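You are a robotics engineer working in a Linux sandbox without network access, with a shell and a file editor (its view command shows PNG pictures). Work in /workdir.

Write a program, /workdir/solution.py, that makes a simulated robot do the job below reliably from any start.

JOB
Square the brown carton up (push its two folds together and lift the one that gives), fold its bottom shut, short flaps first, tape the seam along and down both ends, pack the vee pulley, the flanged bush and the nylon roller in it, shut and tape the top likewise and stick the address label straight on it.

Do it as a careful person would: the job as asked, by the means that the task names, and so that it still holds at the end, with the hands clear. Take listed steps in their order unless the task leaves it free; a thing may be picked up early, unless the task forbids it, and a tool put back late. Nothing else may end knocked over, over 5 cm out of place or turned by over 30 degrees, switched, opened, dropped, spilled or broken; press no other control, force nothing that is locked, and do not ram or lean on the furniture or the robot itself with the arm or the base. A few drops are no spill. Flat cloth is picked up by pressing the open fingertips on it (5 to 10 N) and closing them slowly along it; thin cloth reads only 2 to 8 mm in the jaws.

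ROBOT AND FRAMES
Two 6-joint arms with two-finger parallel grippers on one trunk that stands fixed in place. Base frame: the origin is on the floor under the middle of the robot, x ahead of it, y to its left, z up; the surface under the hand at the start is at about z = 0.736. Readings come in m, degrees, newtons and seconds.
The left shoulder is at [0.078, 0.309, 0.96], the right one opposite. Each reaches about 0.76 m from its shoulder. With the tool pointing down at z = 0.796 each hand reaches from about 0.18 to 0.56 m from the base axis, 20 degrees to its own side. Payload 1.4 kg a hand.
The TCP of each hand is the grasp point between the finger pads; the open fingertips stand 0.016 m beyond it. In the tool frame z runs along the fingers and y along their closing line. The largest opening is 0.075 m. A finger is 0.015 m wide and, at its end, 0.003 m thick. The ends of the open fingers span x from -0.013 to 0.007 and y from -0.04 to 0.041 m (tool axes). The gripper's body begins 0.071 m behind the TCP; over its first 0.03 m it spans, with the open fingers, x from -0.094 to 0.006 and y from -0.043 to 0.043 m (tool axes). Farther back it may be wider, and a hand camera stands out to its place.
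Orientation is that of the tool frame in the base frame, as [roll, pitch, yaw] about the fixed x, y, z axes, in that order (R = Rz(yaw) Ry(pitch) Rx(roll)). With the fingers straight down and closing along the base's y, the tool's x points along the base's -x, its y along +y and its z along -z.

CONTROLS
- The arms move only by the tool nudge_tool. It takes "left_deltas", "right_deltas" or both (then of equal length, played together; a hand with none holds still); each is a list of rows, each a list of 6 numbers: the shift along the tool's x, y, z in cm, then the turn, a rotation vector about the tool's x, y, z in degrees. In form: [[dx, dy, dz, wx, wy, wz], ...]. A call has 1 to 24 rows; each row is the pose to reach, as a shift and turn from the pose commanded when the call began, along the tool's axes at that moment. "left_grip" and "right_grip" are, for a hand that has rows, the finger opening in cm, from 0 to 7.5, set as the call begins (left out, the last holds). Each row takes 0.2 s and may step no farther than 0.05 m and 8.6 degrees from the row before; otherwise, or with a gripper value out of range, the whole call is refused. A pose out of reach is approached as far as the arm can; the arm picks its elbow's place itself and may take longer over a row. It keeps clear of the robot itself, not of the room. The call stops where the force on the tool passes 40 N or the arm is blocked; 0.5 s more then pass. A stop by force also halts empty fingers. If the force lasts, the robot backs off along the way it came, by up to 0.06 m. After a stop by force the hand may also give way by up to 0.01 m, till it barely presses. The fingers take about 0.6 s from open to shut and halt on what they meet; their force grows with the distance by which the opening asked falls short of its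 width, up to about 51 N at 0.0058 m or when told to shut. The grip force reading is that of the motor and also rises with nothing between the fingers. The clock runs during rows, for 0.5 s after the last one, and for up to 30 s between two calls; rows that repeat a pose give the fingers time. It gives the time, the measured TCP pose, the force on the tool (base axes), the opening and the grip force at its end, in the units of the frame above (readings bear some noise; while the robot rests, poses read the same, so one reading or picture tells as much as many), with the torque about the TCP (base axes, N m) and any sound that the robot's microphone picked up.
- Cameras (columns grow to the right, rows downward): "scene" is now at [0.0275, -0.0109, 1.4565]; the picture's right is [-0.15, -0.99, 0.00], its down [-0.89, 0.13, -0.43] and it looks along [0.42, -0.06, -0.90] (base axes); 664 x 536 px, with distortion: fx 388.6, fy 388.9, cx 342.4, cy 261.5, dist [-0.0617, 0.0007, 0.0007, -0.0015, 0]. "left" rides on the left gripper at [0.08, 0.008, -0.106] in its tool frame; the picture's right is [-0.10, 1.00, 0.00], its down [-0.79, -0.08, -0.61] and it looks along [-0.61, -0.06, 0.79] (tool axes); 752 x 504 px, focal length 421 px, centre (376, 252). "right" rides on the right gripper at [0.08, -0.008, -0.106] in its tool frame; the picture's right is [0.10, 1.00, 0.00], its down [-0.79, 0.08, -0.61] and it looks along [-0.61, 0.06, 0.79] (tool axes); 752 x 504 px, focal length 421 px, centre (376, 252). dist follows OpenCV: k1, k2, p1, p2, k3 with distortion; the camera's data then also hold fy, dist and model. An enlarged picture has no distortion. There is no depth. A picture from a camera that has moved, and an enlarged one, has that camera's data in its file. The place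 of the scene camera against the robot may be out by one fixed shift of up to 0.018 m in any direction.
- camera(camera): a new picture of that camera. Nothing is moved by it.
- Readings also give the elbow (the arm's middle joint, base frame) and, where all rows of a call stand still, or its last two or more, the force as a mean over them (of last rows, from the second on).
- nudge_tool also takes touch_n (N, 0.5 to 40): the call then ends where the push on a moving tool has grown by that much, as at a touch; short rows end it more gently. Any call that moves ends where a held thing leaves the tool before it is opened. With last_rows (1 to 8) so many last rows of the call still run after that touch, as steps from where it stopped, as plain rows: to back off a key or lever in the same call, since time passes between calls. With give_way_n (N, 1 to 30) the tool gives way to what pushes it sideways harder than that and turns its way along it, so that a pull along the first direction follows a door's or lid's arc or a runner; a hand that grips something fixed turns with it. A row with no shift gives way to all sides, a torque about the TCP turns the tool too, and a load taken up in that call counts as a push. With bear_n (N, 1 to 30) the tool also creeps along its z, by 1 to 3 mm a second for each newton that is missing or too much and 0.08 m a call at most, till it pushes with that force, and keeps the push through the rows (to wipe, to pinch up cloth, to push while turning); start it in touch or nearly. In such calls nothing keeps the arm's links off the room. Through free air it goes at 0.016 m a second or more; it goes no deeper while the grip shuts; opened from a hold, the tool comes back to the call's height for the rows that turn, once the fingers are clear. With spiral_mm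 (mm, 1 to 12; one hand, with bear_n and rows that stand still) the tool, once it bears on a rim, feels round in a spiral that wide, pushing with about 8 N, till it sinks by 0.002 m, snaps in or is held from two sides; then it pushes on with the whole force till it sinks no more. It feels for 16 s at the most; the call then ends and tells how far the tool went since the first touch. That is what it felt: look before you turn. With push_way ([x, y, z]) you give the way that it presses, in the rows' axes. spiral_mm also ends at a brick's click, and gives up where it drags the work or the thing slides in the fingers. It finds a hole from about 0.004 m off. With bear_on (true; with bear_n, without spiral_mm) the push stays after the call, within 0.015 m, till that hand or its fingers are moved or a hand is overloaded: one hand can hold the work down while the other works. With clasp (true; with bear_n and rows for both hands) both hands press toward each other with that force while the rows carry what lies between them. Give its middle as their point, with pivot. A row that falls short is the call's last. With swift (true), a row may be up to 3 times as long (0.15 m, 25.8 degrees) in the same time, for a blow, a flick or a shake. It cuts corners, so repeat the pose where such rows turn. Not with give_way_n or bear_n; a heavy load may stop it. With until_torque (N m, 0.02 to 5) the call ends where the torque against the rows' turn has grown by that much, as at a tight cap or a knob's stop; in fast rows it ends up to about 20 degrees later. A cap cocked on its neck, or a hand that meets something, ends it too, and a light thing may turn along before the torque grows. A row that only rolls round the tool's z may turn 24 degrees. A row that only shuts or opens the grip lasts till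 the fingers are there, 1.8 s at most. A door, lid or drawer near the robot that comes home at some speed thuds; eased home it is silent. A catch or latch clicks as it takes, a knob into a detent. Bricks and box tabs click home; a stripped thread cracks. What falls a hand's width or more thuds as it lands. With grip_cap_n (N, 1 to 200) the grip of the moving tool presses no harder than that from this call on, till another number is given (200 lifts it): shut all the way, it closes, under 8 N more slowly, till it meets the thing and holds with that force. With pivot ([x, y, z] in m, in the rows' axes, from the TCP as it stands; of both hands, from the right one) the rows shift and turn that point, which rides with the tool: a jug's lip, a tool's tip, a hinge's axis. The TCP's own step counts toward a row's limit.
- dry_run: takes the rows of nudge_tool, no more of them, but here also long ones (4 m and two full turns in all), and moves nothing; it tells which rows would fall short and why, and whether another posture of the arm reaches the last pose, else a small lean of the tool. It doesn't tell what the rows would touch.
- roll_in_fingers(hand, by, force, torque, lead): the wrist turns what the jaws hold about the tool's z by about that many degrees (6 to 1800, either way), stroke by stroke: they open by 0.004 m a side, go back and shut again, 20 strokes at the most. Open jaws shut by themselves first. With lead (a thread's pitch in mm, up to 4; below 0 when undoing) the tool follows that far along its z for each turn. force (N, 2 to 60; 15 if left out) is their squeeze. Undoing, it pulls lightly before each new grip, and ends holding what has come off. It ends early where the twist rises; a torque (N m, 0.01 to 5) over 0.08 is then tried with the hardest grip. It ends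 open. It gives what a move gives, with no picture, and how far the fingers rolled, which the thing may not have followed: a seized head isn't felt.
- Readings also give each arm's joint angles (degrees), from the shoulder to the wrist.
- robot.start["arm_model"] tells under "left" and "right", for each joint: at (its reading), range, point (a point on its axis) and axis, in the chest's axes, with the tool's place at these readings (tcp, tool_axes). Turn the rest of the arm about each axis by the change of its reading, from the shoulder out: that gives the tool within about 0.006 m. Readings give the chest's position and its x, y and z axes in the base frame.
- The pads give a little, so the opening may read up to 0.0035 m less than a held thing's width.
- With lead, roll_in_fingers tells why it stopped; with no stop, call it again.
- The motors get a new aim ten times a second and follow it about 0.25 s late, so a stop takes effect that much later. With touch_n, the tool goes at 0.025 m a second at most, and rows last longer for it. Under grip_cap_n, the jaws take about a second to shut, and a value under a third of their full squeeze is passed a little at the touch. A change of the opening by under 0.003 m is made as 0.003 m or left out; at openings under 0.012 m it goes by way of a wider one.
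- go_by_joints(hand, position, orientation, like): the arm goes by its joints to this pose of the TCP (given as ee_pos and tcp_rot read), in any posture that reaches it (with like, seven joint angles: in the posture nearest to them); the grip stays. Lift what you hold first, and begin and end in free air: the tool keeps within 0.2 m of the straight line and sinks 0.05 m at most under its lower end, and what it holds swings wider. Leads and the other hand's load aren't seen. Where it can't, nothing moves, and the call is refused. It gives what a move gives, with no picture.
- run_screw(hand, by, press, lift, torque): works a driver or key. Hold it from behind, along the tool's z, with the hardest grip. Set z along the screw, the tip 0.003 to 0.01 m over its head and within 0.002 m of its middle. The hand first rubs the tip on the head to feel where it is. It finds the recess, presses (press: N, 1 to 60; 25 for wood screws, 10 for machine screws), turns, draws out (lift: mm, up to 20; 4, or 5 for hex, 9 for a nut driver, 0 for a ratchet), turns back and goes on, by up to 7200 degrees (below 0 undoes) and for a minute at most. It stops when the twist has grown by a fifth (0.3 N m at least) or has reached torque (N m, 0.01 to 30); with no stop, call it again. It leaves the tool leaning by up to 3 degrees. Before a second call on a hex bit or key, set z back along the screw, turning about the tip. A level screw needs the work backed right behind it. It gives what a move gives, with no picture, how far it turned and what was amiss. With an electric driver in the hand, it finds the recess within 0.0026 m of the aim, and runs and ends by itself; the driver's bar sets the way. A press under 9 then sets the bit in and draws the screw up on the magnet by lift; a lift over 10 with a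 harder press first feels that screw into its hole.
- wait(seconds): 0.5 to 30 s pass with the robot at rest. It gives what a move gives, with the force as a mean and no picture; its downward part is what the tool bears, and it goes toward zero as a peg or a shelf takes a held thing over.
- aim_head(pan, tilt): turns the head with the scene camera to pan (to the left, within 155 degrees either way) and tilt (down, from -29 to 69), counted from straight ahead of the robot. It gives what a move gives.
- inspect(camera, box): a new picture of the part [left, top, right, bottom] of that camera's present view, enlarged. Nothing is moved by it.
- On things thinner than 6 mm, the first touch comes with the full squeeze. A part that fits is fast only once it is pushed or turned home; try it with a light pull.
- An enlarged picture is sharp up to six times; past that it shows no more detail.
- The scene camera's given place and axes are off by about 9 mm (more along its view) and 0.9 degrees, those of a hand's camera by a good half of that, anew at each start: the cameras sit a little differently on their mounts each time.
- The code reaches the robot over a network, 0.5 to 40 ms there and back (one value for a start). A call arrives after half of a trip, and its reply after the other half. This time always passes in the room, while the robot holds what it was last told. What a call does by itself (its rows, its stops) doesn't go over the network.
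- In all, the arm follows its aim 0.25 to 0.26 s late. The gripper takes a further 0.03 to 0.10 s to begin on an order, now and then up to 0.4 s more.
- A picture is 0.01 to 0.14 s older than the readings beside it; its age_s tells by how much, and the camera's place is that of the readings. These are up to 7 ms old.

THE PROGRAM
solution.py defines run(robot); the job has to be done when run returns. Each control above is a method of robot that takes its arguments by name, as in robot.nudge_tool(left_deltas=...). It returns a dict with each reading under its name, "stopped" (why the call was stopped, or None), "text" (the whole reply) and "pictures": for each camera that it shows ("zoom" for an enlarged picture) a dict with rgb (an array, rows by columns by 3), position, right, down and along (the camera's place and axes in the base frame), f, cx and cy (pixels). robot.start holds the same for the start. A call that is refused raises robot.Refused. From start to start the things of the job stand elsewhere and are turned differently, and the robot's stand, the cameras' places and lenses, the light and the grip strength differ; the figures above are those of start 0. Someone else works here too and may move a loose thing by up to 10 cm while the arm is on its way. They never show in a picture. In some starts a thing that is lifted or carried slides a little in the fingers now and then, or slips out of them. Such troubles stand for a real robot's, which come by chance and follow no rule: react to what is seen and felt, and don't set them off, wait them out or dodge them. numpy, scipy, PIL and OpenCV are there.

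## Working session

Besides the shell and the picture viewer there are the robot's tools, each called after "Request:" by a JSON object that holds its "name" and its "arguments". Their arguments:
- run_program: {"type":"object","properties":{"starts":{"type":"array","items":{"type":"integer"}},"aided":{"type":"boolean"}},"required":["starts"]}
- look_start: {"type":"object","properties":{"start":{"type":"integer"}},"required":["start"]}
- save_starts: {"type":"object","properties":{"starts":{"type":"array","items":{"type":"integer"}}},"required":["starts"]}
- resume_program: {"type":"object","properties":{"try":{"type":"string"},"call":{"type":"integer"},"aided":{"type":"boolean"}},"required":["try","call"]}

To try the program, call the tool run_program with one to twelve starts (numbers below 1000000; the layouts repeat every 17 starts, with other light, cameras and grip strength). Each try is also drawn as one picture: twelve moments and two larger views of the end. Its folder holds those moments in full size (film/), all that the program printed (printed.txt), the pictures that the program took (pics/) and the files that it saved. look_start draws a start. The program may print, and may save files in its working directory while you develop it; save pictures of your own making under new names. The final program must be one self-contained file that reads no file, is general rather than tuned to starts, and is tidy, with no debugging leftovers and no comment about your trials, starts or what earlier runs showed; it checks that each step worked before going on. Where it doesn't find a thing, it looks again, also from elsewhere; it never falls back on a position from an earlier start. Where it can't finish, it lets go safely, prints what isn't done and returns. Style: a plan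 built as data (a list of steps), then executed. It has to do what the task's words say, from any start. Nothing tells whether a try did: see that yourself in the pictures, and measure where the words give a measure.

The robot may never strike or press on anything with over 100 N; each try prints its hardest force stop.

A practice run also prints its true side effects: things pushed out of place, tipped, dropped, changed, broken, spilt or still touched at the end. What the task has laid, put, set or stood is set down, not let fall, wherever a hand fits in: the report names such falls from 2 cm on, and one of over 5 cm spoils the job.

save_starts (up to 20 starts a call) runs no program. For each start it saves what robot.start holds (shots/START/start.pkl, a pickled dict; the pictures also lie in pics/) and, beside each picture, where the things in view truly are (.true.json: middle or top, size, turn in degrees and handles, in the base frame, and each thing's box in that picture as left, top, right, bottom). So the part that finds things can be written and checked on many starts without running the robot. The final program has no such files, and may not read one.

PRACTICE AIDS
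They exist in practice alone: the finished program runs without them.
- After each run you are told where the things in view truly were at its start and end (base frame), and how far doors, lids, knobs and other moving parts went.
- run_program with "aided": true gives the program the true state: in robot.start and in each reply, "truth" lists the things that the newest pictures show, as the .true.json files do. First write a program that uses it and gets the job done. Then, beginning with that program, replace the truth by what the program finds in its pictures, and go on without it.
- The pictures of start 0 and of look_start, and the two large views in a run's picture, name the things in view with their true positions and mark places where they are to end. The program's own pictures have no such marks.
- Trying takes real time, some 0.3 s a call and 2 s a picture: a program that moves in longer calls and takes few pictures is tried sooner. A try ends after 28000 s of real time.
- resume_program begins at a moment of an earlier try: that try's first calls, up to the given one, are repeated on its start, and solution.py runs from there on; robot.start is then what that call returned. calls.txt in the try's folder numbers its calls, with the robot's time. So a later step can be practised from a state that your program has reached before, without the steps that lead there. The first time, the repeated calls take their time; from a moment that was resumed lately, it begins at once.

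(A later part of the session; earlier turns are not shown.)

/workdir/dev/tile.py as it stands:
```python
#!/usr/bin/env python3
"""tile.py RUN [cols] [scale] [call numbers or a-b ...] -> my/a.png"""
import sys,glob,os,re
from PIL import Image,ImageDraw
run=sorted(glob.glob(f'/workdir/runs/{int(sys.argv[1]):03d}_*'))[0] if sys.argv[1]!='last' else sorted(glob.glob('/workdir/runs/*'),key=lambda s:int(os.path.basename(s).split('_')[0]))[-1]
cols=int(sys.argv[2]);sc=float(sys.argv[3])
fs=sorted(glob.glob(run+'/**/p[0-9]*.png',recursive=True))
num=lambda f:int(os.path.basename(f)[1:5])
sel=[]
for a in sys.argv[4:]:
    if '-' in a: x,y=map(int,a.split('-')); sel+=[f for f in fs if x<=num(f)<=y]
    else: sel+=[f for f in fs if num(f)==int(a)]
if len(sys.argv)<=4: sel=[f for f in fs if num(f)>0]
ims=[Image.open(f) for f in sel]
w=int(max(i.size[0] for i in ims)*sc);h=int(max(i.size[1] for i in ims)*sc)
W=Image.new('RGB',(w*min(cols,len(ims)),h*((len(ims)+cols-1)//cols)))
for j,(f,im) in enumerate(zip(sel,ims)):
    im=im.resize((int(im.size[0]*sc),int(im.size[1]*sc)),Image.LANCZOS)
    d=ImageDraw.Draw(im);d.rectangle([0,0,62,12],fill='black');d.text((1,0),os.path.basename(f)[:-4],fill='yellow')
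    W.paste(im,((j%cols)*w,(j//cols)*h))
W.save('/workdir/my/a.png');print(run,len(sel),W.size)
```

Request:
{"name": "resume_program", "arguments": {"try": "036_start6", "call": 115, "aided": true}}

```text
start 6: the program ran to its end; ended at 315 s after 9 calls; force stops 0; side effects: pk carton back bottom is still touched; pk carton front bottom is still touched; pk gun is still touched; picture: runs/037_start6/film.png
truly, at the start (base frame, m): brown carton middle [0.444, -0.187, 0.744], turned -96.0 degrees; vee pulley middle [0.332, 0.139, 0.756], turned -128.0 degrees; brown carton inside top [0.403, -0.182, 0.82], turned -96.0 degrees; flanged bush middle [0.434, 0.184, 0.757], turned 146.0 degrees; nylon roller middle [0.451, 0.069, 0.758], turned -34.0 degrees; address label middle [0.555, 0.074, 0.817], turned -75.0 degrees; top nut middle [0.378, 0.557, 0.749], turned 94.0 degrees; brown carton left bottom flap middle [0.366, -0.148, 0.75], turned to 0.0 degrees (shut 90.0, open 0.0); brown carton front bottom flap middle [0.359, -0.178, 0.744], turned to 0.0 degrees (shut 90.0, open 0.0); die spring middle [0.485, 0.524, 0.767], turned -86.0 degrees; brown carton left wall middle [0.448, -0.157, 0.75], turned to 2.0 degrees (shut 90.0, open 0.0); brown carton back bottom flap middle [0.343, -0.327, 0.753], turned to 0.0 degrees (shut 90.0, open 0.0); brown carton back wall middle [0.429, -0.336, 0.753], turned to 178.0 degrees (shut 90.0, open 0.0); strip guide middle [0.343, 0.71, 0.747], turned -80.0 degrees; backing plate middle [0.468, 0.643, 0.752], turned -89.0 degrees; brown carton left top flap middle [0.53, -0.165, 0.75], turned to 0.0 degrees (shut 90.0, open 0.0)
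truly, at the end (base frame, m): brown carton middle [0.379, -0.174, 0.866], turned -45.0 degrees; vee pulley middle [0.332, 0.139, 0.756], turned -128.0 degrees; brown carton inside top [0.433, -0.119, 0.908], turned -45.0 degrees; flanged bush middle [0.434, 0.184, 0.757], turned 146.0 degrees; nylon roller middle [0.452, 0.07, 0.758], turned -34.0 degrees; address label middle [0.555, 0.075, 0.817], turned -75.0 degrees; brown carton left bottom flap middle [0.384, -0.074, 0.9], turned to 104.8 degrees (shut 90.0, open 0.0); brown carton front bottom flap middle [0.406, -0.147, 0.914], turned to 90.7 degrees (shut 90.0, open 0.0); brown carton back bottom flap middle [0.465, -0.097, 0.914], turned to 90.7 degrees (shut 90.0, open 0.0); red tape gun middle [0.554, -0.252, 1.028], turned -162.0 degrees; brown carton left wall middle [0.359, -0.047, 0.866], turned to 87.3 degrees (shut 90.0, open 0.0); brown carton right bottom flap middle [0.486, -0.17, 0.9], turned to 104.9 degrees (shut 90.0, open 0.0); brown carton back wall middle [0.492, -0.069, 0.866], turned to 92.7 degrees (shut 90.0, open 0.0); brown carton left top flap middle [0.359, -0.046, 0.783], turned to -0.7 degrees (shut 90.0, open 0.0); brown carton right wall middle [0.512, -0.197, 0.866], turned to 87.3 degrees (shut 90.0, open 0.0); brown carton front top flap middle [0.38, -0.173, 0.78], turned to 2.5 degrees (shut 90.0, open 0.0)
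truly, parts that move: brown carton left bottom flap turns from 90 (shut) to 0 (open) degrees: 0 at the start, 0 to 104.8 on the way, 104.8 at the end; brown carton front bottom flap turns from 90 (shut) to 0 (open) degrees: 0 at the start, 0 to 90.7 on the way, 90.7 at the end; brown carton left wall turns from 90 (shut) to 0 (open) degrees: 2 at the start, 2 to 87.3 on the way, 87.3 at the end; brown carton back bottom flap turns from 90 (shut) to 0 (open) degrees: 0 at the start, 0 to 90.7 on the way, 90.7 at the end; brown carton back wall turns from 90 (shut) to 0 (open) degrees: 178 at the start, 92.7 to 178 on the way, 92.7 at the end; brown carton left top flap turns from 90 (shut) to 0 (open) degrees: 0 at the start, -0.7 to 0 on the way, -0.7 at the end; brown carton right bottom flap turns from 90 (shut) to 0 (open) degrees: 104.9 at the start, 104.9 to 104.9 on the way, 104.9 at the end; brown carton right wall turns from 90 (shut) to 0 (open) degrees: 87.3 at the start, 87.3 to 87.3 on the way, 87.3 at the end
  [116] nudge_tool stopped=None {'heard': 'rip'}
116 up [ 0.434 -0.123  0.866] az=-45 tilt=0 th=87 [ 91 105  91 105   3   0   0  -1] gaps 36 22 lag [-48   3 -75] [-30   4  29]
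     roller [123.   2.   4.] F [ 6.9  1.7 -6. ] []
117 corner [ 0.434 -0.123  0.866] az=-45 tilt=0 th=87 [ 91 105  91 105   3   0   0  -1] gaps 36 22 lag [-48   3 -75] [-31   5  23]
     roller [122.  -1.   2.] F [ 6.2  0.2 -4.7] []
  [118] nudge_tool stopped=None {'heard': 'rip'}
118 corner [ 0.434 -0.123  0.866] az=-45 tilt=0 th=87 [ 91 105  91 105   3   0   0  -1] gaps 36 22 lag [-48   3 -75] [-38   5   6]
     roller [122.  -6. -15.] F [ 6.9  0.4 -4.6] []
119 top [ 0.434 -0.123  0.866] az=-45 tilt=0 th=87 [ 91 105  91 105   3   0   0  -1] gaps 36 22 lag [-48   3 -75] [-45   5   2]
     roller [120.  -6. -14.] F [ 9.2  1.1 -3.2] []
122 top [ 0.434 -0.123  0.866] az=-45 tilt=0 th=87 [ 91 105  91 105   2   0   0  -1] gaps 36 22 lag [-48   3 -75] [-55   6  -4]
     roller [113.  -4. -11.] F [10.3  1.1 -3.4] []
clock: 315.0
left_ee_pos: [0.4003, -0.092, 0.9289]
left_tcp_rot: [179.6, 21.6, 135.6]
left_ft_force: [0.8, 0.1, 18.6]
left_mean force: [0.38, -0.16, 19.78]
left_wrist_torque: [0.01, -0.16, -0.05]
left_finger_gap: 0.0355
left_gripper_force: 1.4
left_joint angles: [49.4, 50.1, 0.0, 44.8, 63.6, 92.3, 4.7]
left_elbow: [0.2049, 0.131, 1.1289]
right_ee_pos: [0.5412, -0.2288, 1.0935]
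right_tcp_rot: [119.7, 88.6, 158.6]
right_ft_force: [7.5, -6.8, -3.8]
right_mean force: [7.6, -6.93, -3.91]
right_wrist_torque: [-1.06, -1.05, 0.23]
right_finger_gap: 0.0224
right_gripper_force: 53.9
right_joint angles: [-5.4, 4.8, 0.0, 118.0, -31.8, 45.7, 0.6]
right_elbow: [0.102, -0.304, 1.2229]
chest position: [0.0001, -0.0002, 0.9599]
chest axes: [[1.0, 0.0, 0.0001], [0.0, 1.0, 0.0001], [-0.0001, -0.0001, 1.0]]
head pan, tilt: [-20.0, 55.0]
```

```bash
cd /workdir && rm my/a.png; python3 dev/tile.py last 3 0.8 116-200
```

```text
/workdir/runs/037_start6 3 (1593, 428)
```

View /workdir/my/a.png

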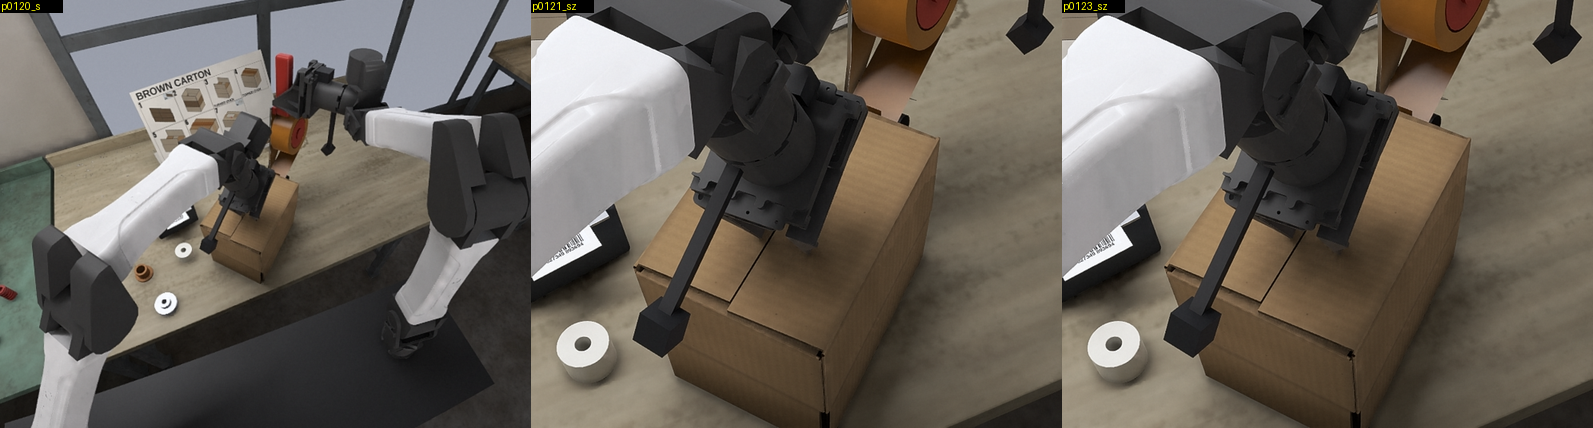

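```bash
cd /workdir && wc -l dev/*.py && cat dev/kin.py
```

```text
   38 dev/aid.py
   33 dev/cam.py
   77 dev/devtools.py
   16 dev/e1.py
   34 dev/e10.py
   25 dev/e11.py
   23 dev/e12.py
   11 dev/e12m.py
   13 dev/e13.py
   25 dev/e14.py
   21 dev/e15.py
   32 dev/e16.py
   24 dev/e16m.py
   37 dev/e17.py
   23 dev/e18.py
   21 dev/e19.py
   22 dev/e2.py
   17 dev/e20.py
    7 dev/e21.py
   27 dev/e22.py
    5 dev/e23.py
    3 dev/e24.py
   11 dev/e25.py
   13 dev/e26.py
   17 dev/e3.py
   27 dev/e4.py
   23 dev/e5.py
   28 dev/e6.py
   34 dev/e7.py
   26 dev/e8.py
   22 dev/e9.py
  127 dev/flaps.py
   78 dev/gun.py
  298 dev/kin.py
   14 dev/mk.py
   51 dev/model.py
  153 dev/motion.py
   27 dev/off.py
   18 dev/t1.py
   21 dev/tile.py
   20 dev/x6.py
 1542 total
import cv2
import numpy as np
from scipy.optimize import least_squares
from scipy.spatial.transform import Rotation as Rot

# ---------------------------------------------------------------- geometry

EX, EY, UP = np.eye(3)
EZ = UP
TCP, TIP = np.zeros(3), np.array([0.0, 0.0, 0.014])


def unit(v):
    v = np.asarray(v, float)
    return v / np.linalg.norm(v)


def cos(deg):
    return np.cos(np.radians(deg))


def sin(deg):
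    return np.sin(np.radians(deg))


def heading(deg):
    return np.array([cos(deg), sin(deg), 0.0])


def azimuth(v):
    return np.degrees(np.arctan2(v[1], v[0]))


def wrap(deg, period=360):
    return (deg + period / 2) % period - period / 2


def cross(a, b):
    return a[..., [1, 2, 0]] * b[..., [2, 0, 1]] - a[..., [2, 0, 1]] * b[..., [1, 2, 0]]


def turn(axis, deg):
    """Rotation matrix about an axis."""
    x, y, z = unit(axis)
    K = np.array([[0, -z, y], [z, 0, -x], [-y, x, 0]])
    return np.eye(3) + sin(deg) * K + (1 - cos(deg)) * K @ K


def rotvec(R):
    return Rot.from_matrix(R).as_rotvec()


def frame(z, x):
    """Axes with the third along z and the first as near to x as can be."""
    z = unit(z)
    x = unit(np.asarray(x, float) - z * np.dot(x, z))
    return np.column_stack([x, cross(z, x), z])


def blend(a, b, t):
    """The pose that lies the share t of the way from pose a to pose b."""
    return a[0] + t * (b[0] - a[0]), Rot.from_rotvec(t * rotvec(b[1] @ a[1].T)).as_matrix() @ a[1]


def apart(a, b):
    """Distance (m) and angle (degrees) between two poses."""
    return np.linalg.norm(a[0] - b[0]), np.degrees(np.arccos(np.clip((np.sum(a[1] * b[1]) - 1) / 2, -1, 1)))


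class Obstacles:
    """A set of rounded boxes: (centre, axes, half sizes, radius)."""

    def __init__(self, boxes):
        self.centre, self.axes, self.half, self.radius = (np.array(part, float) for part in zip(*boxes))

    def distance(self, points):
        """For each point, the distance to the nearest box and the way away from it."""
        local = np.einsum("pbi,bij->pbj", points[:, None] - self.centre, self.axes)
        over = np.abs(local) - self.half
        outside = np.linalg.norm(np.maximum(over, 0), axis=2)
        dist = outside + np.minimum(over.max(axis=2), 0) - self.radius
        rows, near = np.arange(len(points)), dist.argmin(axis=1)
        over, outside = over[rows, near], outside[rows, near, None]
        way = np.where(outside > 0, np.maximum(over, 0) / np.maximum(outside, 1e-9), np.eye(3)[over.argmax(axis=1)])
        return dist[rows, near], np.einsum("pij,pj->pi", self.axes[near], way * np.sign(local[rows, near]))


def box(centre, axes, half, radius=0.0):
    return centre, axes, half, radius


def ball(centre, radius):
    return centre, np.eye(3), np.zeros(3), radius


# ---------------------------------------------------------------- the arm


class Arm:
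    """Kinematics and shape of one arm, from the model that the robot gives."""

    LIVE = [0, 1, 3, 4, 5, 6]
    UPRIGHT = np.array([0.0, 0, 90, 90, 90, 0])
    STIFFNESS = np.array([80.0, 80, 80, 10, 10, 10])

    def __init__(self, model, chest):
        self.at, self.range, point, axis = (np.array(model[key], float)[self.LIVE] for key in ("at", "range", "point", "axis"))
        tool = Rot.from_matrix(np.array(model["tool_axes"]).T).as_matrix()
        self._set(np.array(model["tcp"]) + chest, tool, point + chest, np.array([unit(a) for a in axis]))
        self._set(*self.chain(self.UPRIGHT)[:4])
        self.at = self.UPRIGHT

    def _set(self, tcp, tool, point, axis):
        self.tcp, self.tool, self.point, self.axis = tcp, tool, point, axis
        self.K = np.array([[[0, -z, y], [z, 0, -x], [-y, x, 0]] for x, y, z in axis])
        self.KK = self.K @ self.K

    def chain(self, q):
        """Tool place and axes, the joints' points and axes, and how each link has turned."""
        a = np.radians(np.asarray(q) - self.at)[:, None, None]
        steps = np.eye(3) + np.sin(a) * self.K + (1 - np.cos(a)) * self.KK
        R, t = np.eye(3), np.zeros(3)
        points, axes, turns = np.empty((6, 3)), np.empty((6, 3)), np.empty((6, 3, 3))
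        for i in range(6):
            points[i], axes[i] = R @ self.point[i] + t, R @ self.axis[i]
            turns[i] = R = R @ steps[i]
            t = points[i] - R @ self.point[i]
        return R @ self.tcp + t, R @ self.tool, points, axes, turns

    def fk(self, q):
        return self.chain(q)[:2]

    def jac(self, q):
        p, R, points, axes, _ = self.chain(q)
        return p, R, np.vstack([cross(axes, p - points).T, axes.T])

    def ik(self, p, R, q, margin=1.5):
        """Joint angles near q for a tool pose, and what they miss it by (m)."""
        lo, hi = self.range[:, 0] + margin, self.range[:, 1] - margin
        q = np.clip(q, lo, hi)
        for _ in range(40):
            p0, R0, J = self.jac(q)
            e = np.r_[p - p0, 0.1 * rotvec(R @ R0.T)]
            miss = np.linalg.norm(e)
            if miss < 1e-5:
                break
            J[3:] *= 0.1
            pull = J.T @ e
            J[:, ((q <= lo) & (pull < 0)) | ((q >= hi) & (pull > 0))] = 0
            step = np.degrees(np.linalg.solve(J.T @ J + (1e-6 + 0.05 * miss ** 2) * np.eye(6), J.T @ e))
            new = np.clip(q + step * min(1, 20 / max(np.abs(step).max(), 1e-9)), lo, hi)
            if np.abs(new - q).max() < 1e-3:
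                break
            q = new
        return q, miss

    def shape(self, gap, load=(), tips=True):
        """Balls that cover the arm and its load: the link of each, its place on the link, its radius."""
        finger = [(0.0, 0.002, 0.010, 0.005), (-0.004, 0.003, -0.006, 0.008)] if tips else []
        finger += [(-0.022, 0.002, -0.016, 0.009), (-0.004, 0.008, -0.028, 0.012), (-0.04, 0.006, -0.034, 0.012),
                   (-0.006, 0.023, -0.052, 0.013), (-0.04, 0.023, -0.052, 0.013), (-0.078, 0.006, -0.056, 0.013)]
        tool = [(x, s * (gap / 2 + y), z, r) for x, y, z, r in finger for s in (1, -1)]
        tool += [(x, y, -0.072, 0.016) for x in (-0.009, -0.044, -0.079) for y in (-0.03, 0, 0.03)]
        tool += [(-0.044, 0, z, 0.033) for z in (-0.105, -0.135, -0.166)]
        tool += [(0.088, 0, -0.114, 0.019), (0.055, 0, -0.117, 0.01), (0.02, 0, -0.12, 0.01)] + list(load)
        balls = [(5, self.tcp + self.tool @ b[:3], b[3]) for b in tool]
        shoulder, elbow, wrist = self.point[1:4]
        balls += [(3, wrist + [x, 0, -0.074], 0.036) for x in (0.035, 0.07)] + [(3, wrist, 0.046)]
        balls += [(2, wrist - [x, 0, 0], 0.036) for x in (0.05, 0.1, 0.15, 0.2)]
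        balls += [(1, shoulder + (elbow - shoulder) * t, 0.05) for t in (0.5, 0.75, 1.0)]
        link, place, radius = (np.array(part) for part in zip(*balls))
        return link, place - self.point[link], radius

    def cover(self, chain, shape):
        link, place, _ = shape
        return chain[2][link] + np.einsum("bij,bj->bi", chain[4][link], place)


class Goal:
    """A wish for one moment of a motion.

    The tool's point `local` is to lie at `point`. Each entry of `along` and
    `across` is (tool vector, room vector, weight in mm a degree): the two are
    to be parallel, or square to each other. `avoid` lists boxes to keep off.
    """

    def __init__(self, point=None, along=(), across=(), avoid=(), local=TIP, weight=3.0, fixed=None, force=(0, 0, 0)):
        self.point, self.along, self.across, self.avoid = point, list(along), list(across), list(avoid)
        self.local, self.weight, self.fixed, self.force = np.asarray(local, float), weight, fixed, np.asarray(force, float)


def oriented(R, weight):
    """Entries of Goal.along that ask for the tool axes R."""
    return [(axis, R @ axis, weight * 0.7) for axis in np.eye(3)]


class Planner:
    """Finds joint angles for a list of goals by least squares."""

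    MARGIN = 0.008
    JOINT_ROOM = np.array([6, 6, 8, 7, 9, 5])

    def __init__(self, arm, shape, goals, boxes, smooth=0.03, margin=MARGIN):
        self.arm, self.shape, self.goals, self.smooth, self.margin = arm, shape, goals, smooth, margin
        self.obstacles = [Obstacles(list(boxes) + goal.avoid) for goal in goals]

    def terms(self, q, goal, obstacles):
        """Misses (mm) at one goal, and how they change with each joint (per degree)."""
        chain = p, R, points, axes, _ = self.arm.chain(q)
        mm, misses, rows = np.radians(1000), [], []
        if goal.fixed is not None:
            return 20 * (q - goal.fixed), 20 * np.eye(6)
        if goal.point is not None:
            at = p + R @ goal.local
            misses.append(1000 * goal.weight * (at - goal.point))
            rows.append(mm * goal.weight * cross(axes, at - points).T)
        for own, way, weight in goal.along:
            misses.append(np.degrees(weight) * (R @ own - way))
            rows.append(weight * cross(axes, R @ own).T)
        for own, way, weight in goal.across:
            misses.append([np.degrees(weight) * (R @ own) @ way])
            rows.append([weight * cross(axes, R @ own) @ way])
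        centres = self.arm.cover(chain, self.shape)
        dist, away = obstacles.distance(centres)
        depth = self.shape[2] + self.margin - dist
        hit = depth > 0
        if hit.any():
            moves = np.einsum("bji,bi->bj", cross(axes, centres[hit, None] - points), away[hit])
            misses.append(1500 * depth[hit])
            rows.append(-1.5 * mm * moves * (np.arange(6) <= self.shape[0][hit, None]))
        beyond = q - np.clip(q, self.arm.range[:, 0] + self.JOINT_ROOM, self.arm.range[:, 1] - self.JOINT_ROOM)
        return np.concatenate(misses + [4 * beyond]), np.vstack(rows + [4 * np.diag(beyond != 0)])

    def system(self, Q, which):
        n = len(Q)
        D = np.kron(np.diff(np.eye(n), axis=0), np.eye(6)) * self.smooth
        H = D.T @ D
        g = H @ Q.ravel()
        cost = g @ Q.ravel()
        for i, k in enumerate(which):
            r, J = self.terms(Q[i], self.goals[k], self.obstacles[k])
            H[6 * i:6 * i + 6, 6 * i:6 * i + 6] += J.T @ J
            g[6 * i:6 * i + 6] += J.T @ r
            cost += r @ r
        return cost, H, g

    def refine(self, Q, which=None, rounds=60):
        which = range(len(Q)) if which is None else which
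        Q, damping = np.array(Q, float), 0.3
        cost, H, g = self.system(Q, which)
        for _ in range(rounds):
            step = np.linalg.solve(H + damping * np.eye(len(g)), -g).reshape(Q.shape)
            trial = np.clip(Q + step, self.arm.range[:, 0] + 2, self.arm.range[:, 1] - 2)
            got = self.system(trial, which)
            if got[0] < cost:
                done = cost - got[0] < 1e-4 * cost + 1e-3 and damping < 0.01
                Q, (cost, H, g), damping = trial, got, damping / 4
                if done:
                    break
            else:
                damping = damping * 6 + 1e-4
                if damping > 1e4:
                    break
        return Q, cost

    def solve(self, seed=None):
        """Best joint angles for all goals, from the seed or else from several postures that face the middle goal."""
        n = len(self.goals)
        if seed is None:
            first = n // 2
            facing = azimuth(self.goals[first].point - self.arm.point[0]) * self.arm.axis[0][2]
            seeds = [[facing, 20, 110, 10, 90, roll] for roll in (0, 80, -80)]
        else:
            first, seeds = 0, [seed]
        tried, best = [], None
        for q in seeds:
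            Q = np.zeros((n, 6))
            Q[first] = self.refine([q], [first])[0][0]
            if any(np.abs(Q[first] - other).max() < 5 for other in tried):
                continue
            tried.append(Q[first].copy())
            for k in list(range(first + 1, n)) + list(range(first - 1, -1, -1)):
                Q[k] = self.refine([Q[k - 1 if k > first else k + 1]], [k], 15)[0][0]
            got = self.refine(Q)
            if best is None or got[1] < best[1]:
                best = got
        return best

    def faults(self, Q):
        """The worst miss of a goal's point and the deepest reach into an obstacle (m)."""
        miss, depth = 0.0, -1.0
        for q, goal, obstacles in zip(Q, self.goals, self.obstacles):
            if goal.fixed is None:
                chain = self.arm.chain(q)
                depth = max(depth, (self.shape[2] - obstacles.distance(self.arm.cover(chain, self.shape))[0]).max())
                if goal.point is not None:
                    miss = max(miss, np.linalg.norm(chain[0] + chain[1] @ goal.local - goal.point))
        return miss, depth
```

```bash
cd /workdir && cat dev/motion.py dev/cam.py dev/devtools.py dev/mk.py
```

```text
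# ---------------------------------------------------------------- moving


class Failed(Exception):
    """A step did not work out."""


class Hand:
    """One arm's readings and what it was last told."""

    def __init__(self, name, start):
        self.name = name
        self.side = 1 if name == "left" else -1
        self.arm = Arm(start["arm_model"][name], np.array(start["chest position"]))
        self.read(start)
        self.aim, self.opening, self.load, self.burden = self.q, self.gap, [], (0 * UP, TCP)

    def read(self, reply):
        self.q = np.array(reply[self.name + "_joint angles"], float)[Arm.LIVE]
        self.force = np.array(reply[self.name + "_ft_force"], float)
        self.gap = float(reply[self.name + "_finger_gap"])

    def place(self, local=TIP):
        p, R = self.arm.fk(self.q)
        return p + R @ local

    def pushing(self, q, force, local=TIP):
        """The aim at which the soft joints stand at q while the tool's point pushes with that force."""
        p, R, points, axes, _ = self.arm.chain(q)
        return q + np.degrees(cross(axes, p + R @ local - points) @ force / Arm.STIFFNESS)

    def balls(self, q=None, room=0.015):
        shape = self.arm.shape(self.opening, self.load)
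        centres = self.arm.cover(self.arm.chain(self.q if q is None else q), shape)
        return [ball(c, r + room) for c, r in zip(centres, shape[2])]


class Rig:
    """Both arms, moved by joint angles."""

    def __init__(self, robot):
        self.robot = robot
        self.left, self.right = Hand("left", robot.start), Hand("right", robot.start)

    def other(self, hand):
        return self.right if hand is self.left else self.left

    def note(self, reply):
        self.left.read(reply)
        self.right.read(reply)
        return reply

    def play(self, tracks, grips=None, **options):
        """Send equally long lists of joint angles, one entry a row. Gives why it stopped, if it did."""
        n = len(next(iter(tracks.values())))
        for first in range(0, n, 24):
            args = dict(options)
            for hand, track in tracks.items():
                p0, R0 = hand.arm.fk(hand.aim)
                poses = [hand.arm.fk(q) for q in track[first:first + 24]]
                args[hand.name + "_deltas"] = [np.r_[100 * R0.T @ (p - p0), np.degrees(rotvec(R0.T @ R))].tolist() for p, R in poses]
                if grips and hand in grips and first == 0:
                    hand.opening = grips[hand]
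                    args[hand.name + "_grip"] = 100 * grips[hand]
            reply = self.note(self.robot.nudge_tool(**args))
            for hand, track in tracks.items():
                hand.aim = hand.q if reply["stopped"] else track[first:first + 24][-1]
                if not reply["stopped"] and any(key.startswith(hand.name + " hand out of reach") for key in reply):
                    self.settle(hand)
            if reply["stopped"]:
                return reply["stopped"]
        return None

    def settle(self, hand):
        """Make the arm's present pose its aim."""
        hand.aim = np.clip(hand.q, *(hand.arm.range + [2, -2]).T)
        p, R = hand.arm.fk(hand.aim)
        try:
            self.note(self.robot.go_by_joints(hand=hand.name, position=p.tolist(), like=np.insert(hand.aim, 2, 0).tolist(),
                                              orientation=Rot.from_matrix(R).as_euler("xyz", degrees=True).tolist()))
        except self.robot.Refused:
            pass

    def follow(self, ways, step=0.03, swing=7.5, grips=None, rest=0, **options):
        """Go through lists of joint angles; the hands keep in step."""
        legs = max(len(way) for way in ways.values())
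        ways = {h: [h.aim] + [np.clip(way[min(i, len(way) - 1)], *(h.arm.range + [2, -2]).T) for i in range(legs)] for h, way in ways.items()}
        tracks = {h: [] for h in ways}
        for i in range(legs):
            for n in range(1, 400):
                part = {h: np.linspace(way[i], way[i + 1], n + 1) for h, way in ways.items()}
                poses = [[h.arm.fk(q) for q in qs] for h, qs in part.items()]
                if all(d <= step and a <= swing for ps in poses for d, a in map(apart, ps, ps[1:])):
                    break
            for h in ways:
                tracks[h] += list(part[h][1:])
        return self.play({h: t + t[-1:] * rest for h, t in tracks.items()}, grips, **options)

    def grip(self, hand, gap, **options):
        return self.play({hand: [hand.aim]}, {hand: gap}, **options)

    def plan(self, hand, goals, boxes, gap=None, seed=None, tips=False, **options):
        planner = Planner(hand.arm, hand.arm.shape(hand.opening if gap is None else gap, hand.load, tips), goals, boxes, **options)
        Q, cost = planner.solve(seed)
        miss, depth = planner.faults(Q)
        if miss > 0.003 or depth > -0.002:
            print(f"  plan {hand.name}: miss {miss:.3f} depth {depth:.3f} cost {cost:.0f}")
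        return np.array([hand.pushing(q, goal.force, goal.local) + hand.pushing(q, *hand.burden) - q for q, goal in zip(Q, goals)])

    def shifted(self, hand, *shifts):
        """Joint angles that take the hand from where it is by these shifts, keeping its attitude as far as it can."""
        p, R = hand.arm.fk(hand.q)
        goals = [Goal(p + shift, oriented(R, 0.5), local=TCP, weight=1.0) for shift in shifts]
        return [hand.pushing(q, *hand.burden) for q in Planner(hand.arm, hand.arm.shape(0), goals, [ball(-UP, 0)]).solve(hand.q)[0]]

    def plan_both(self, goals, boxes, seeds=None, **options):
        """Plan equally long lists of goals for the two hands, which keep off each other."""
        ways = {h: self.plan(h, goals[h], boxes, seed=(seeds or {}).get(h), **options) for h in goals}
        for room in (0.0, 0.02, 0.025):
            for hand in goals:
                others = [self.other(hand).balls(q, room) for q in ways[self.other(hand)]]
                wary = [Goal(g.point, g.along, g.across, g.avoid + balls, g.local, g.weight) for g, balls in zip(goals[hand], others)]
                shape = hand.arm.shape(options.get("gap", hand.opening), hand.load, False)
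                share = 0.5 if room < 0.025 else 1.0
                ways[hand] += share * (Planner(hand.arm, shape, wary, boxes).refine(ways[hand])[0] - ways[hand])
        return ways

    def route(self, hand, q, boxes, gap, partner):
        """Joint angles that lead round the boxes to q."""
        n, best = len(partner), None
        shape = hand.arm.shape(gap, hand.load)
        t = np.linspace(0, 1, n)[:, None]
        goals = [Goal(avoid=self.other(hand).balls(at)) for at in partner]
        goals[0].fixed, goals[-1].fixed = hand.q, q
        planner = Planner(hand.arm, shape, goals, boxes, smooth=0.25, margin=0.025)
        line = hand.q + t * (q - hand.q)
        for rise in (0.0, 0.5, 1.0):
            arch = rise * np.sin(np.pi * t) * (np.array([0, 0, 80, 50, 90, 0]) - line) * [0, 1, 1, 0.5, 0, 0]
            Q, cost = planner.refine(line + arch)
            fine = np.vstack([Q[:-1] + s * np.diff(Q, axis=0) for s in (0.33, 0.66, 1.0)])
            probe = Planner(hand.arm, shape, [Goal(avoid=g.avoid) for g in goals[1:]] * 3, boxes)
            cost += 1e8 * max(0, probe.faults(fine)[1]) ** 2
            if best is None or cost < best[1]:
                best = Q, cost
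        return best[0]

    def travel(self, targets, boxes, grips=None):
        """Take the hands through free air to the given joint angles."""
        n = 12
        paths = {h: np.linspace(h.q, targets.get(h, h.q), n) for h in (self.left, self.right)}
        for h, q in targets.items():
            paths[h] = self.route(h, q, boxes, (grips or {}).get(h, h.opening), paths[self.other(h)])
        return self.follow({h: paths[h][1:] for h in targets}, step=0.045, swing=8.4, grips=grips)
import cv2

class View:
    """A picture with its camera's data."""

    def __init__(self, pic):
        self.rgb = np.asarray(pic["rgb"]) if "rgb" in pic else None
        self.pos = np.array(pic["position"], float)
        self.axes = Rot.from_matrix(np.column_stack([pic["right"], pic["down"], pic["along"]])).as_matrix()
        self.K = np.array([[pic["f"], 0, pic["cx"]], [0, pic.get("fy", pic["f"]), pic["cy"]], [0, 0, 1.0]])
        self.dist = np.array(pic.get("dist", np.zeros(5)), float)

    def pixel(self, points):
        points = np.asarray(points, float)
        c = (points.reshape(-1, 3) - self.pos) @ self.axes
        x, y = c[:, 0] / c[:, 2], c[:, 1] / c[:, 2]
        k1, k2, p1, p2, k3 = self.dist
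        r2 = np.minimum(x * x + y * y, 3.0)
        k = 1 + r2 * (k1 + r2 * (k2 + r2 * k3))
        u = x * k + 2 * p1 * x * y + p2 * (r2 + 2 * x * x)
        v = y * k + p1 * (r2 + 2 * y * y) + 2 * p2 * x * y
        out = np.column_stack([self.K[0, 0] * u + self.K[0, 2], self.K[1, 1] * v + self.K[1, 2]])
        out[c[:, 2] <= 0.005] = -1e4
        return out.reshape(points.shape[:-1] + (2,))

    def ray(self, pixels):
        pixels = np.asarray(pixels, float)
        xy = cv2.undistortPoints(pixels.reshape(-1, 1, 2), self.K, self.dist).reshape(-1, 2)
        return (np.column_stack([xy, np.ones(len(xy))]) @ self.axes.T).reshape(pixels.shape[:-1] + (3,))

    def at_height(self, pixels, z):
        d = self.ray(pixels)
        return self.pos + d * ((z - self.pos[2]) / d[..., 2:])
import pickle, json, time
np.set_printoptions(precision=4, suppress=True, linewidth=170)
STD = set("stopped text clock truth pictures".split()) | {"chest position", "chest axes", "head pan, tilt"} | {
    f"{h}_{k}" for h in ("left", "right") for k in ("ee_pos", "tcp_rot", "ft_force", "wrist_torque", "finger_gap", "gripper_force", "joint angles", "elbow")}
ARM_MODEL0 = pickle.loads(bytes.fromhex("@@MODEL@@"))

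class Spy:
    """Logs all calls (development only)."""
    def __init__(self, robot, base=0):
        self._r, self.log, self.Refused, self.n = robot, [], robot.Refused, base
        self.start = dict(robot.start)
        self.start.setdefault("arm_model", ARM_MODEL0)
        self.truth, self.states, self.keep = {}, {}, None
        self._take(self.start)
    def _take(self, r):
        if r.get("truth"):
            self.fresh = {t["name"]: t for t in r["truth"]}
            self.truth.update(self.fresh)
    def __getattr__(self, name):
        def call(**kw):
            if self.keep is not None:
                self.states[self.n] = pickle.dumps(self.keep())
            self.n += 1
            r = getattr(self._r, name)(**kw)
            self._take(r)
            for cam, pic in r.get("pictures", {}).items():
                if name in ("camera", "inspect"):
                    stem = f"p{self.n:04d}_{kw['camera'][0]}{'z' if cam == 'zoom' else ''}"
                    cv2.imwrite(stem + ".png", np.asarray(pic["rgb"])[..., ::-1], [cv2.IMWRITE_PNG_COMPRESSION, 1])
                    json.dump({k: np.asarray(v).tolist() for k, v in pic.items() if k != "rgb"}, open(stem + ".json", "w"))
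            self.log.append((self.n, name, kw, {k: v for k, v in r.items() if k not in ("pictures", "text")}))
            extra = {k: v for k, v in r.items() if k not in STD and "joints allow" not in k and "stops so" not in k and "mean force" not in k and "stopped in" not in k}
            if name not in ("inspect", "camera") and (extra or r["stopped"]):
                print(f"  [{self.n}] {name} stopped={str(r['stopped'])[:90]} {extra}"[:300])
            return r
        return call
    def save(self):
        pickle.dump(self.log, open("log.pkl", "wb"))
        if self.keep is not None:
            self.states[self.n] = pickle.dumps(self.keep())
        pickle.dump(self.states, open("states.pkl", "wb"))

def make_rig(robot):
    rig = Rig(robot)
    hands = rig.left, rig.right
    if globals().get("STATE"):
        for h, s in zip(hands, pickle.loads(bytes.fromhex(STATE))):
            h.aim, h.opening, h.load = s[:3]
            if len(s) > 3: h.burden = s[3]
    robot.keep = lambda: [(h.aim, h.opening, h.load, h.burden) for h in hands]
    return rig

def show(rig, tag="", hands="lr"):
    print(f"[{rig.robot.n}] {tag}", *[f"{h.name[0]}: tip={h.place().round(3)} lag={(1000*(h.arm.fk(h.q)[0]-h.arm.fk(h.aim)[0])).round(0)} F={h.force}" for h in (rig.left, rig.right) if h.name[0] in hands])

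def zoom(rig, cam, view, P, size):
    u, v = view.pixel(P)
    H, W = view.rgb.shape[:2]
    w = size / 2 * view.K[0, 0] / ((np.array(P) - view.pos) @ view.axes[:, 2]); w = min(w, W / 2); h = w * H / W
    u, v = np.clip(u, w, W - w), np.clip(v, h, H - h)
    return View(rig.robot.inspect(camera=cam, box=[int(u - w), int(v - h), int(u + w), int(v + h)])["pictures"]["zoom"])

def shot(rig, cam):
    return View(rig.robot.camera(camera=cam)["pictures"][cam])

def carton_state(rig):
    T = rig.robot.fresh
    s = " ".join(f"{''.join(w[0] for w in n.split()[2:])}={t['now']:.0f}" for n, t in sorted(T.items()) if "now" in t and "carton" in n)
    c = T.get("brown carton")
    return s + (f" c={c['centre']} yaw={c['yaw']} tilt={c['tilt']}" if c else "")

def run(robot):
    spy = Spy(robot, globals().get("BASE", 0))
    try:
        main(spy)
    finally:
        spy.save()
#!/usr/bin/env python3
"""mk.py parts... [RUN:CALL]"""
import sys,pickle,glob
model=pickle.dumps(pickle.load(open('/workdir/shots/0/start.pkl','rb'))['arm_model']).hex()
src=''
for f in ['kin','motion','cam','devtools']+[a for a in sys.argv[1:] if ':' not in a]:
    src+=open(f'/workdir/dev/{f}.py').read().replace('@@MODEL@@',model)+'\n\n'
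for a in sys.argv[1:]:
    if ':' in a:
        r,c=map(int,a.split(':'))
        st=pickle.load(open(glob.glob(f'/workdir/runs/{r:03d}_*/**/states.pkl',recursive=True)[0],'rb'))
        src+=f'BASE = {c}\nSTATE = "{st[c].hex()}"\n'
open('/workdir/solution.py','w').write(src)
exec(compile(src,'solution.py','exec'),{})
```

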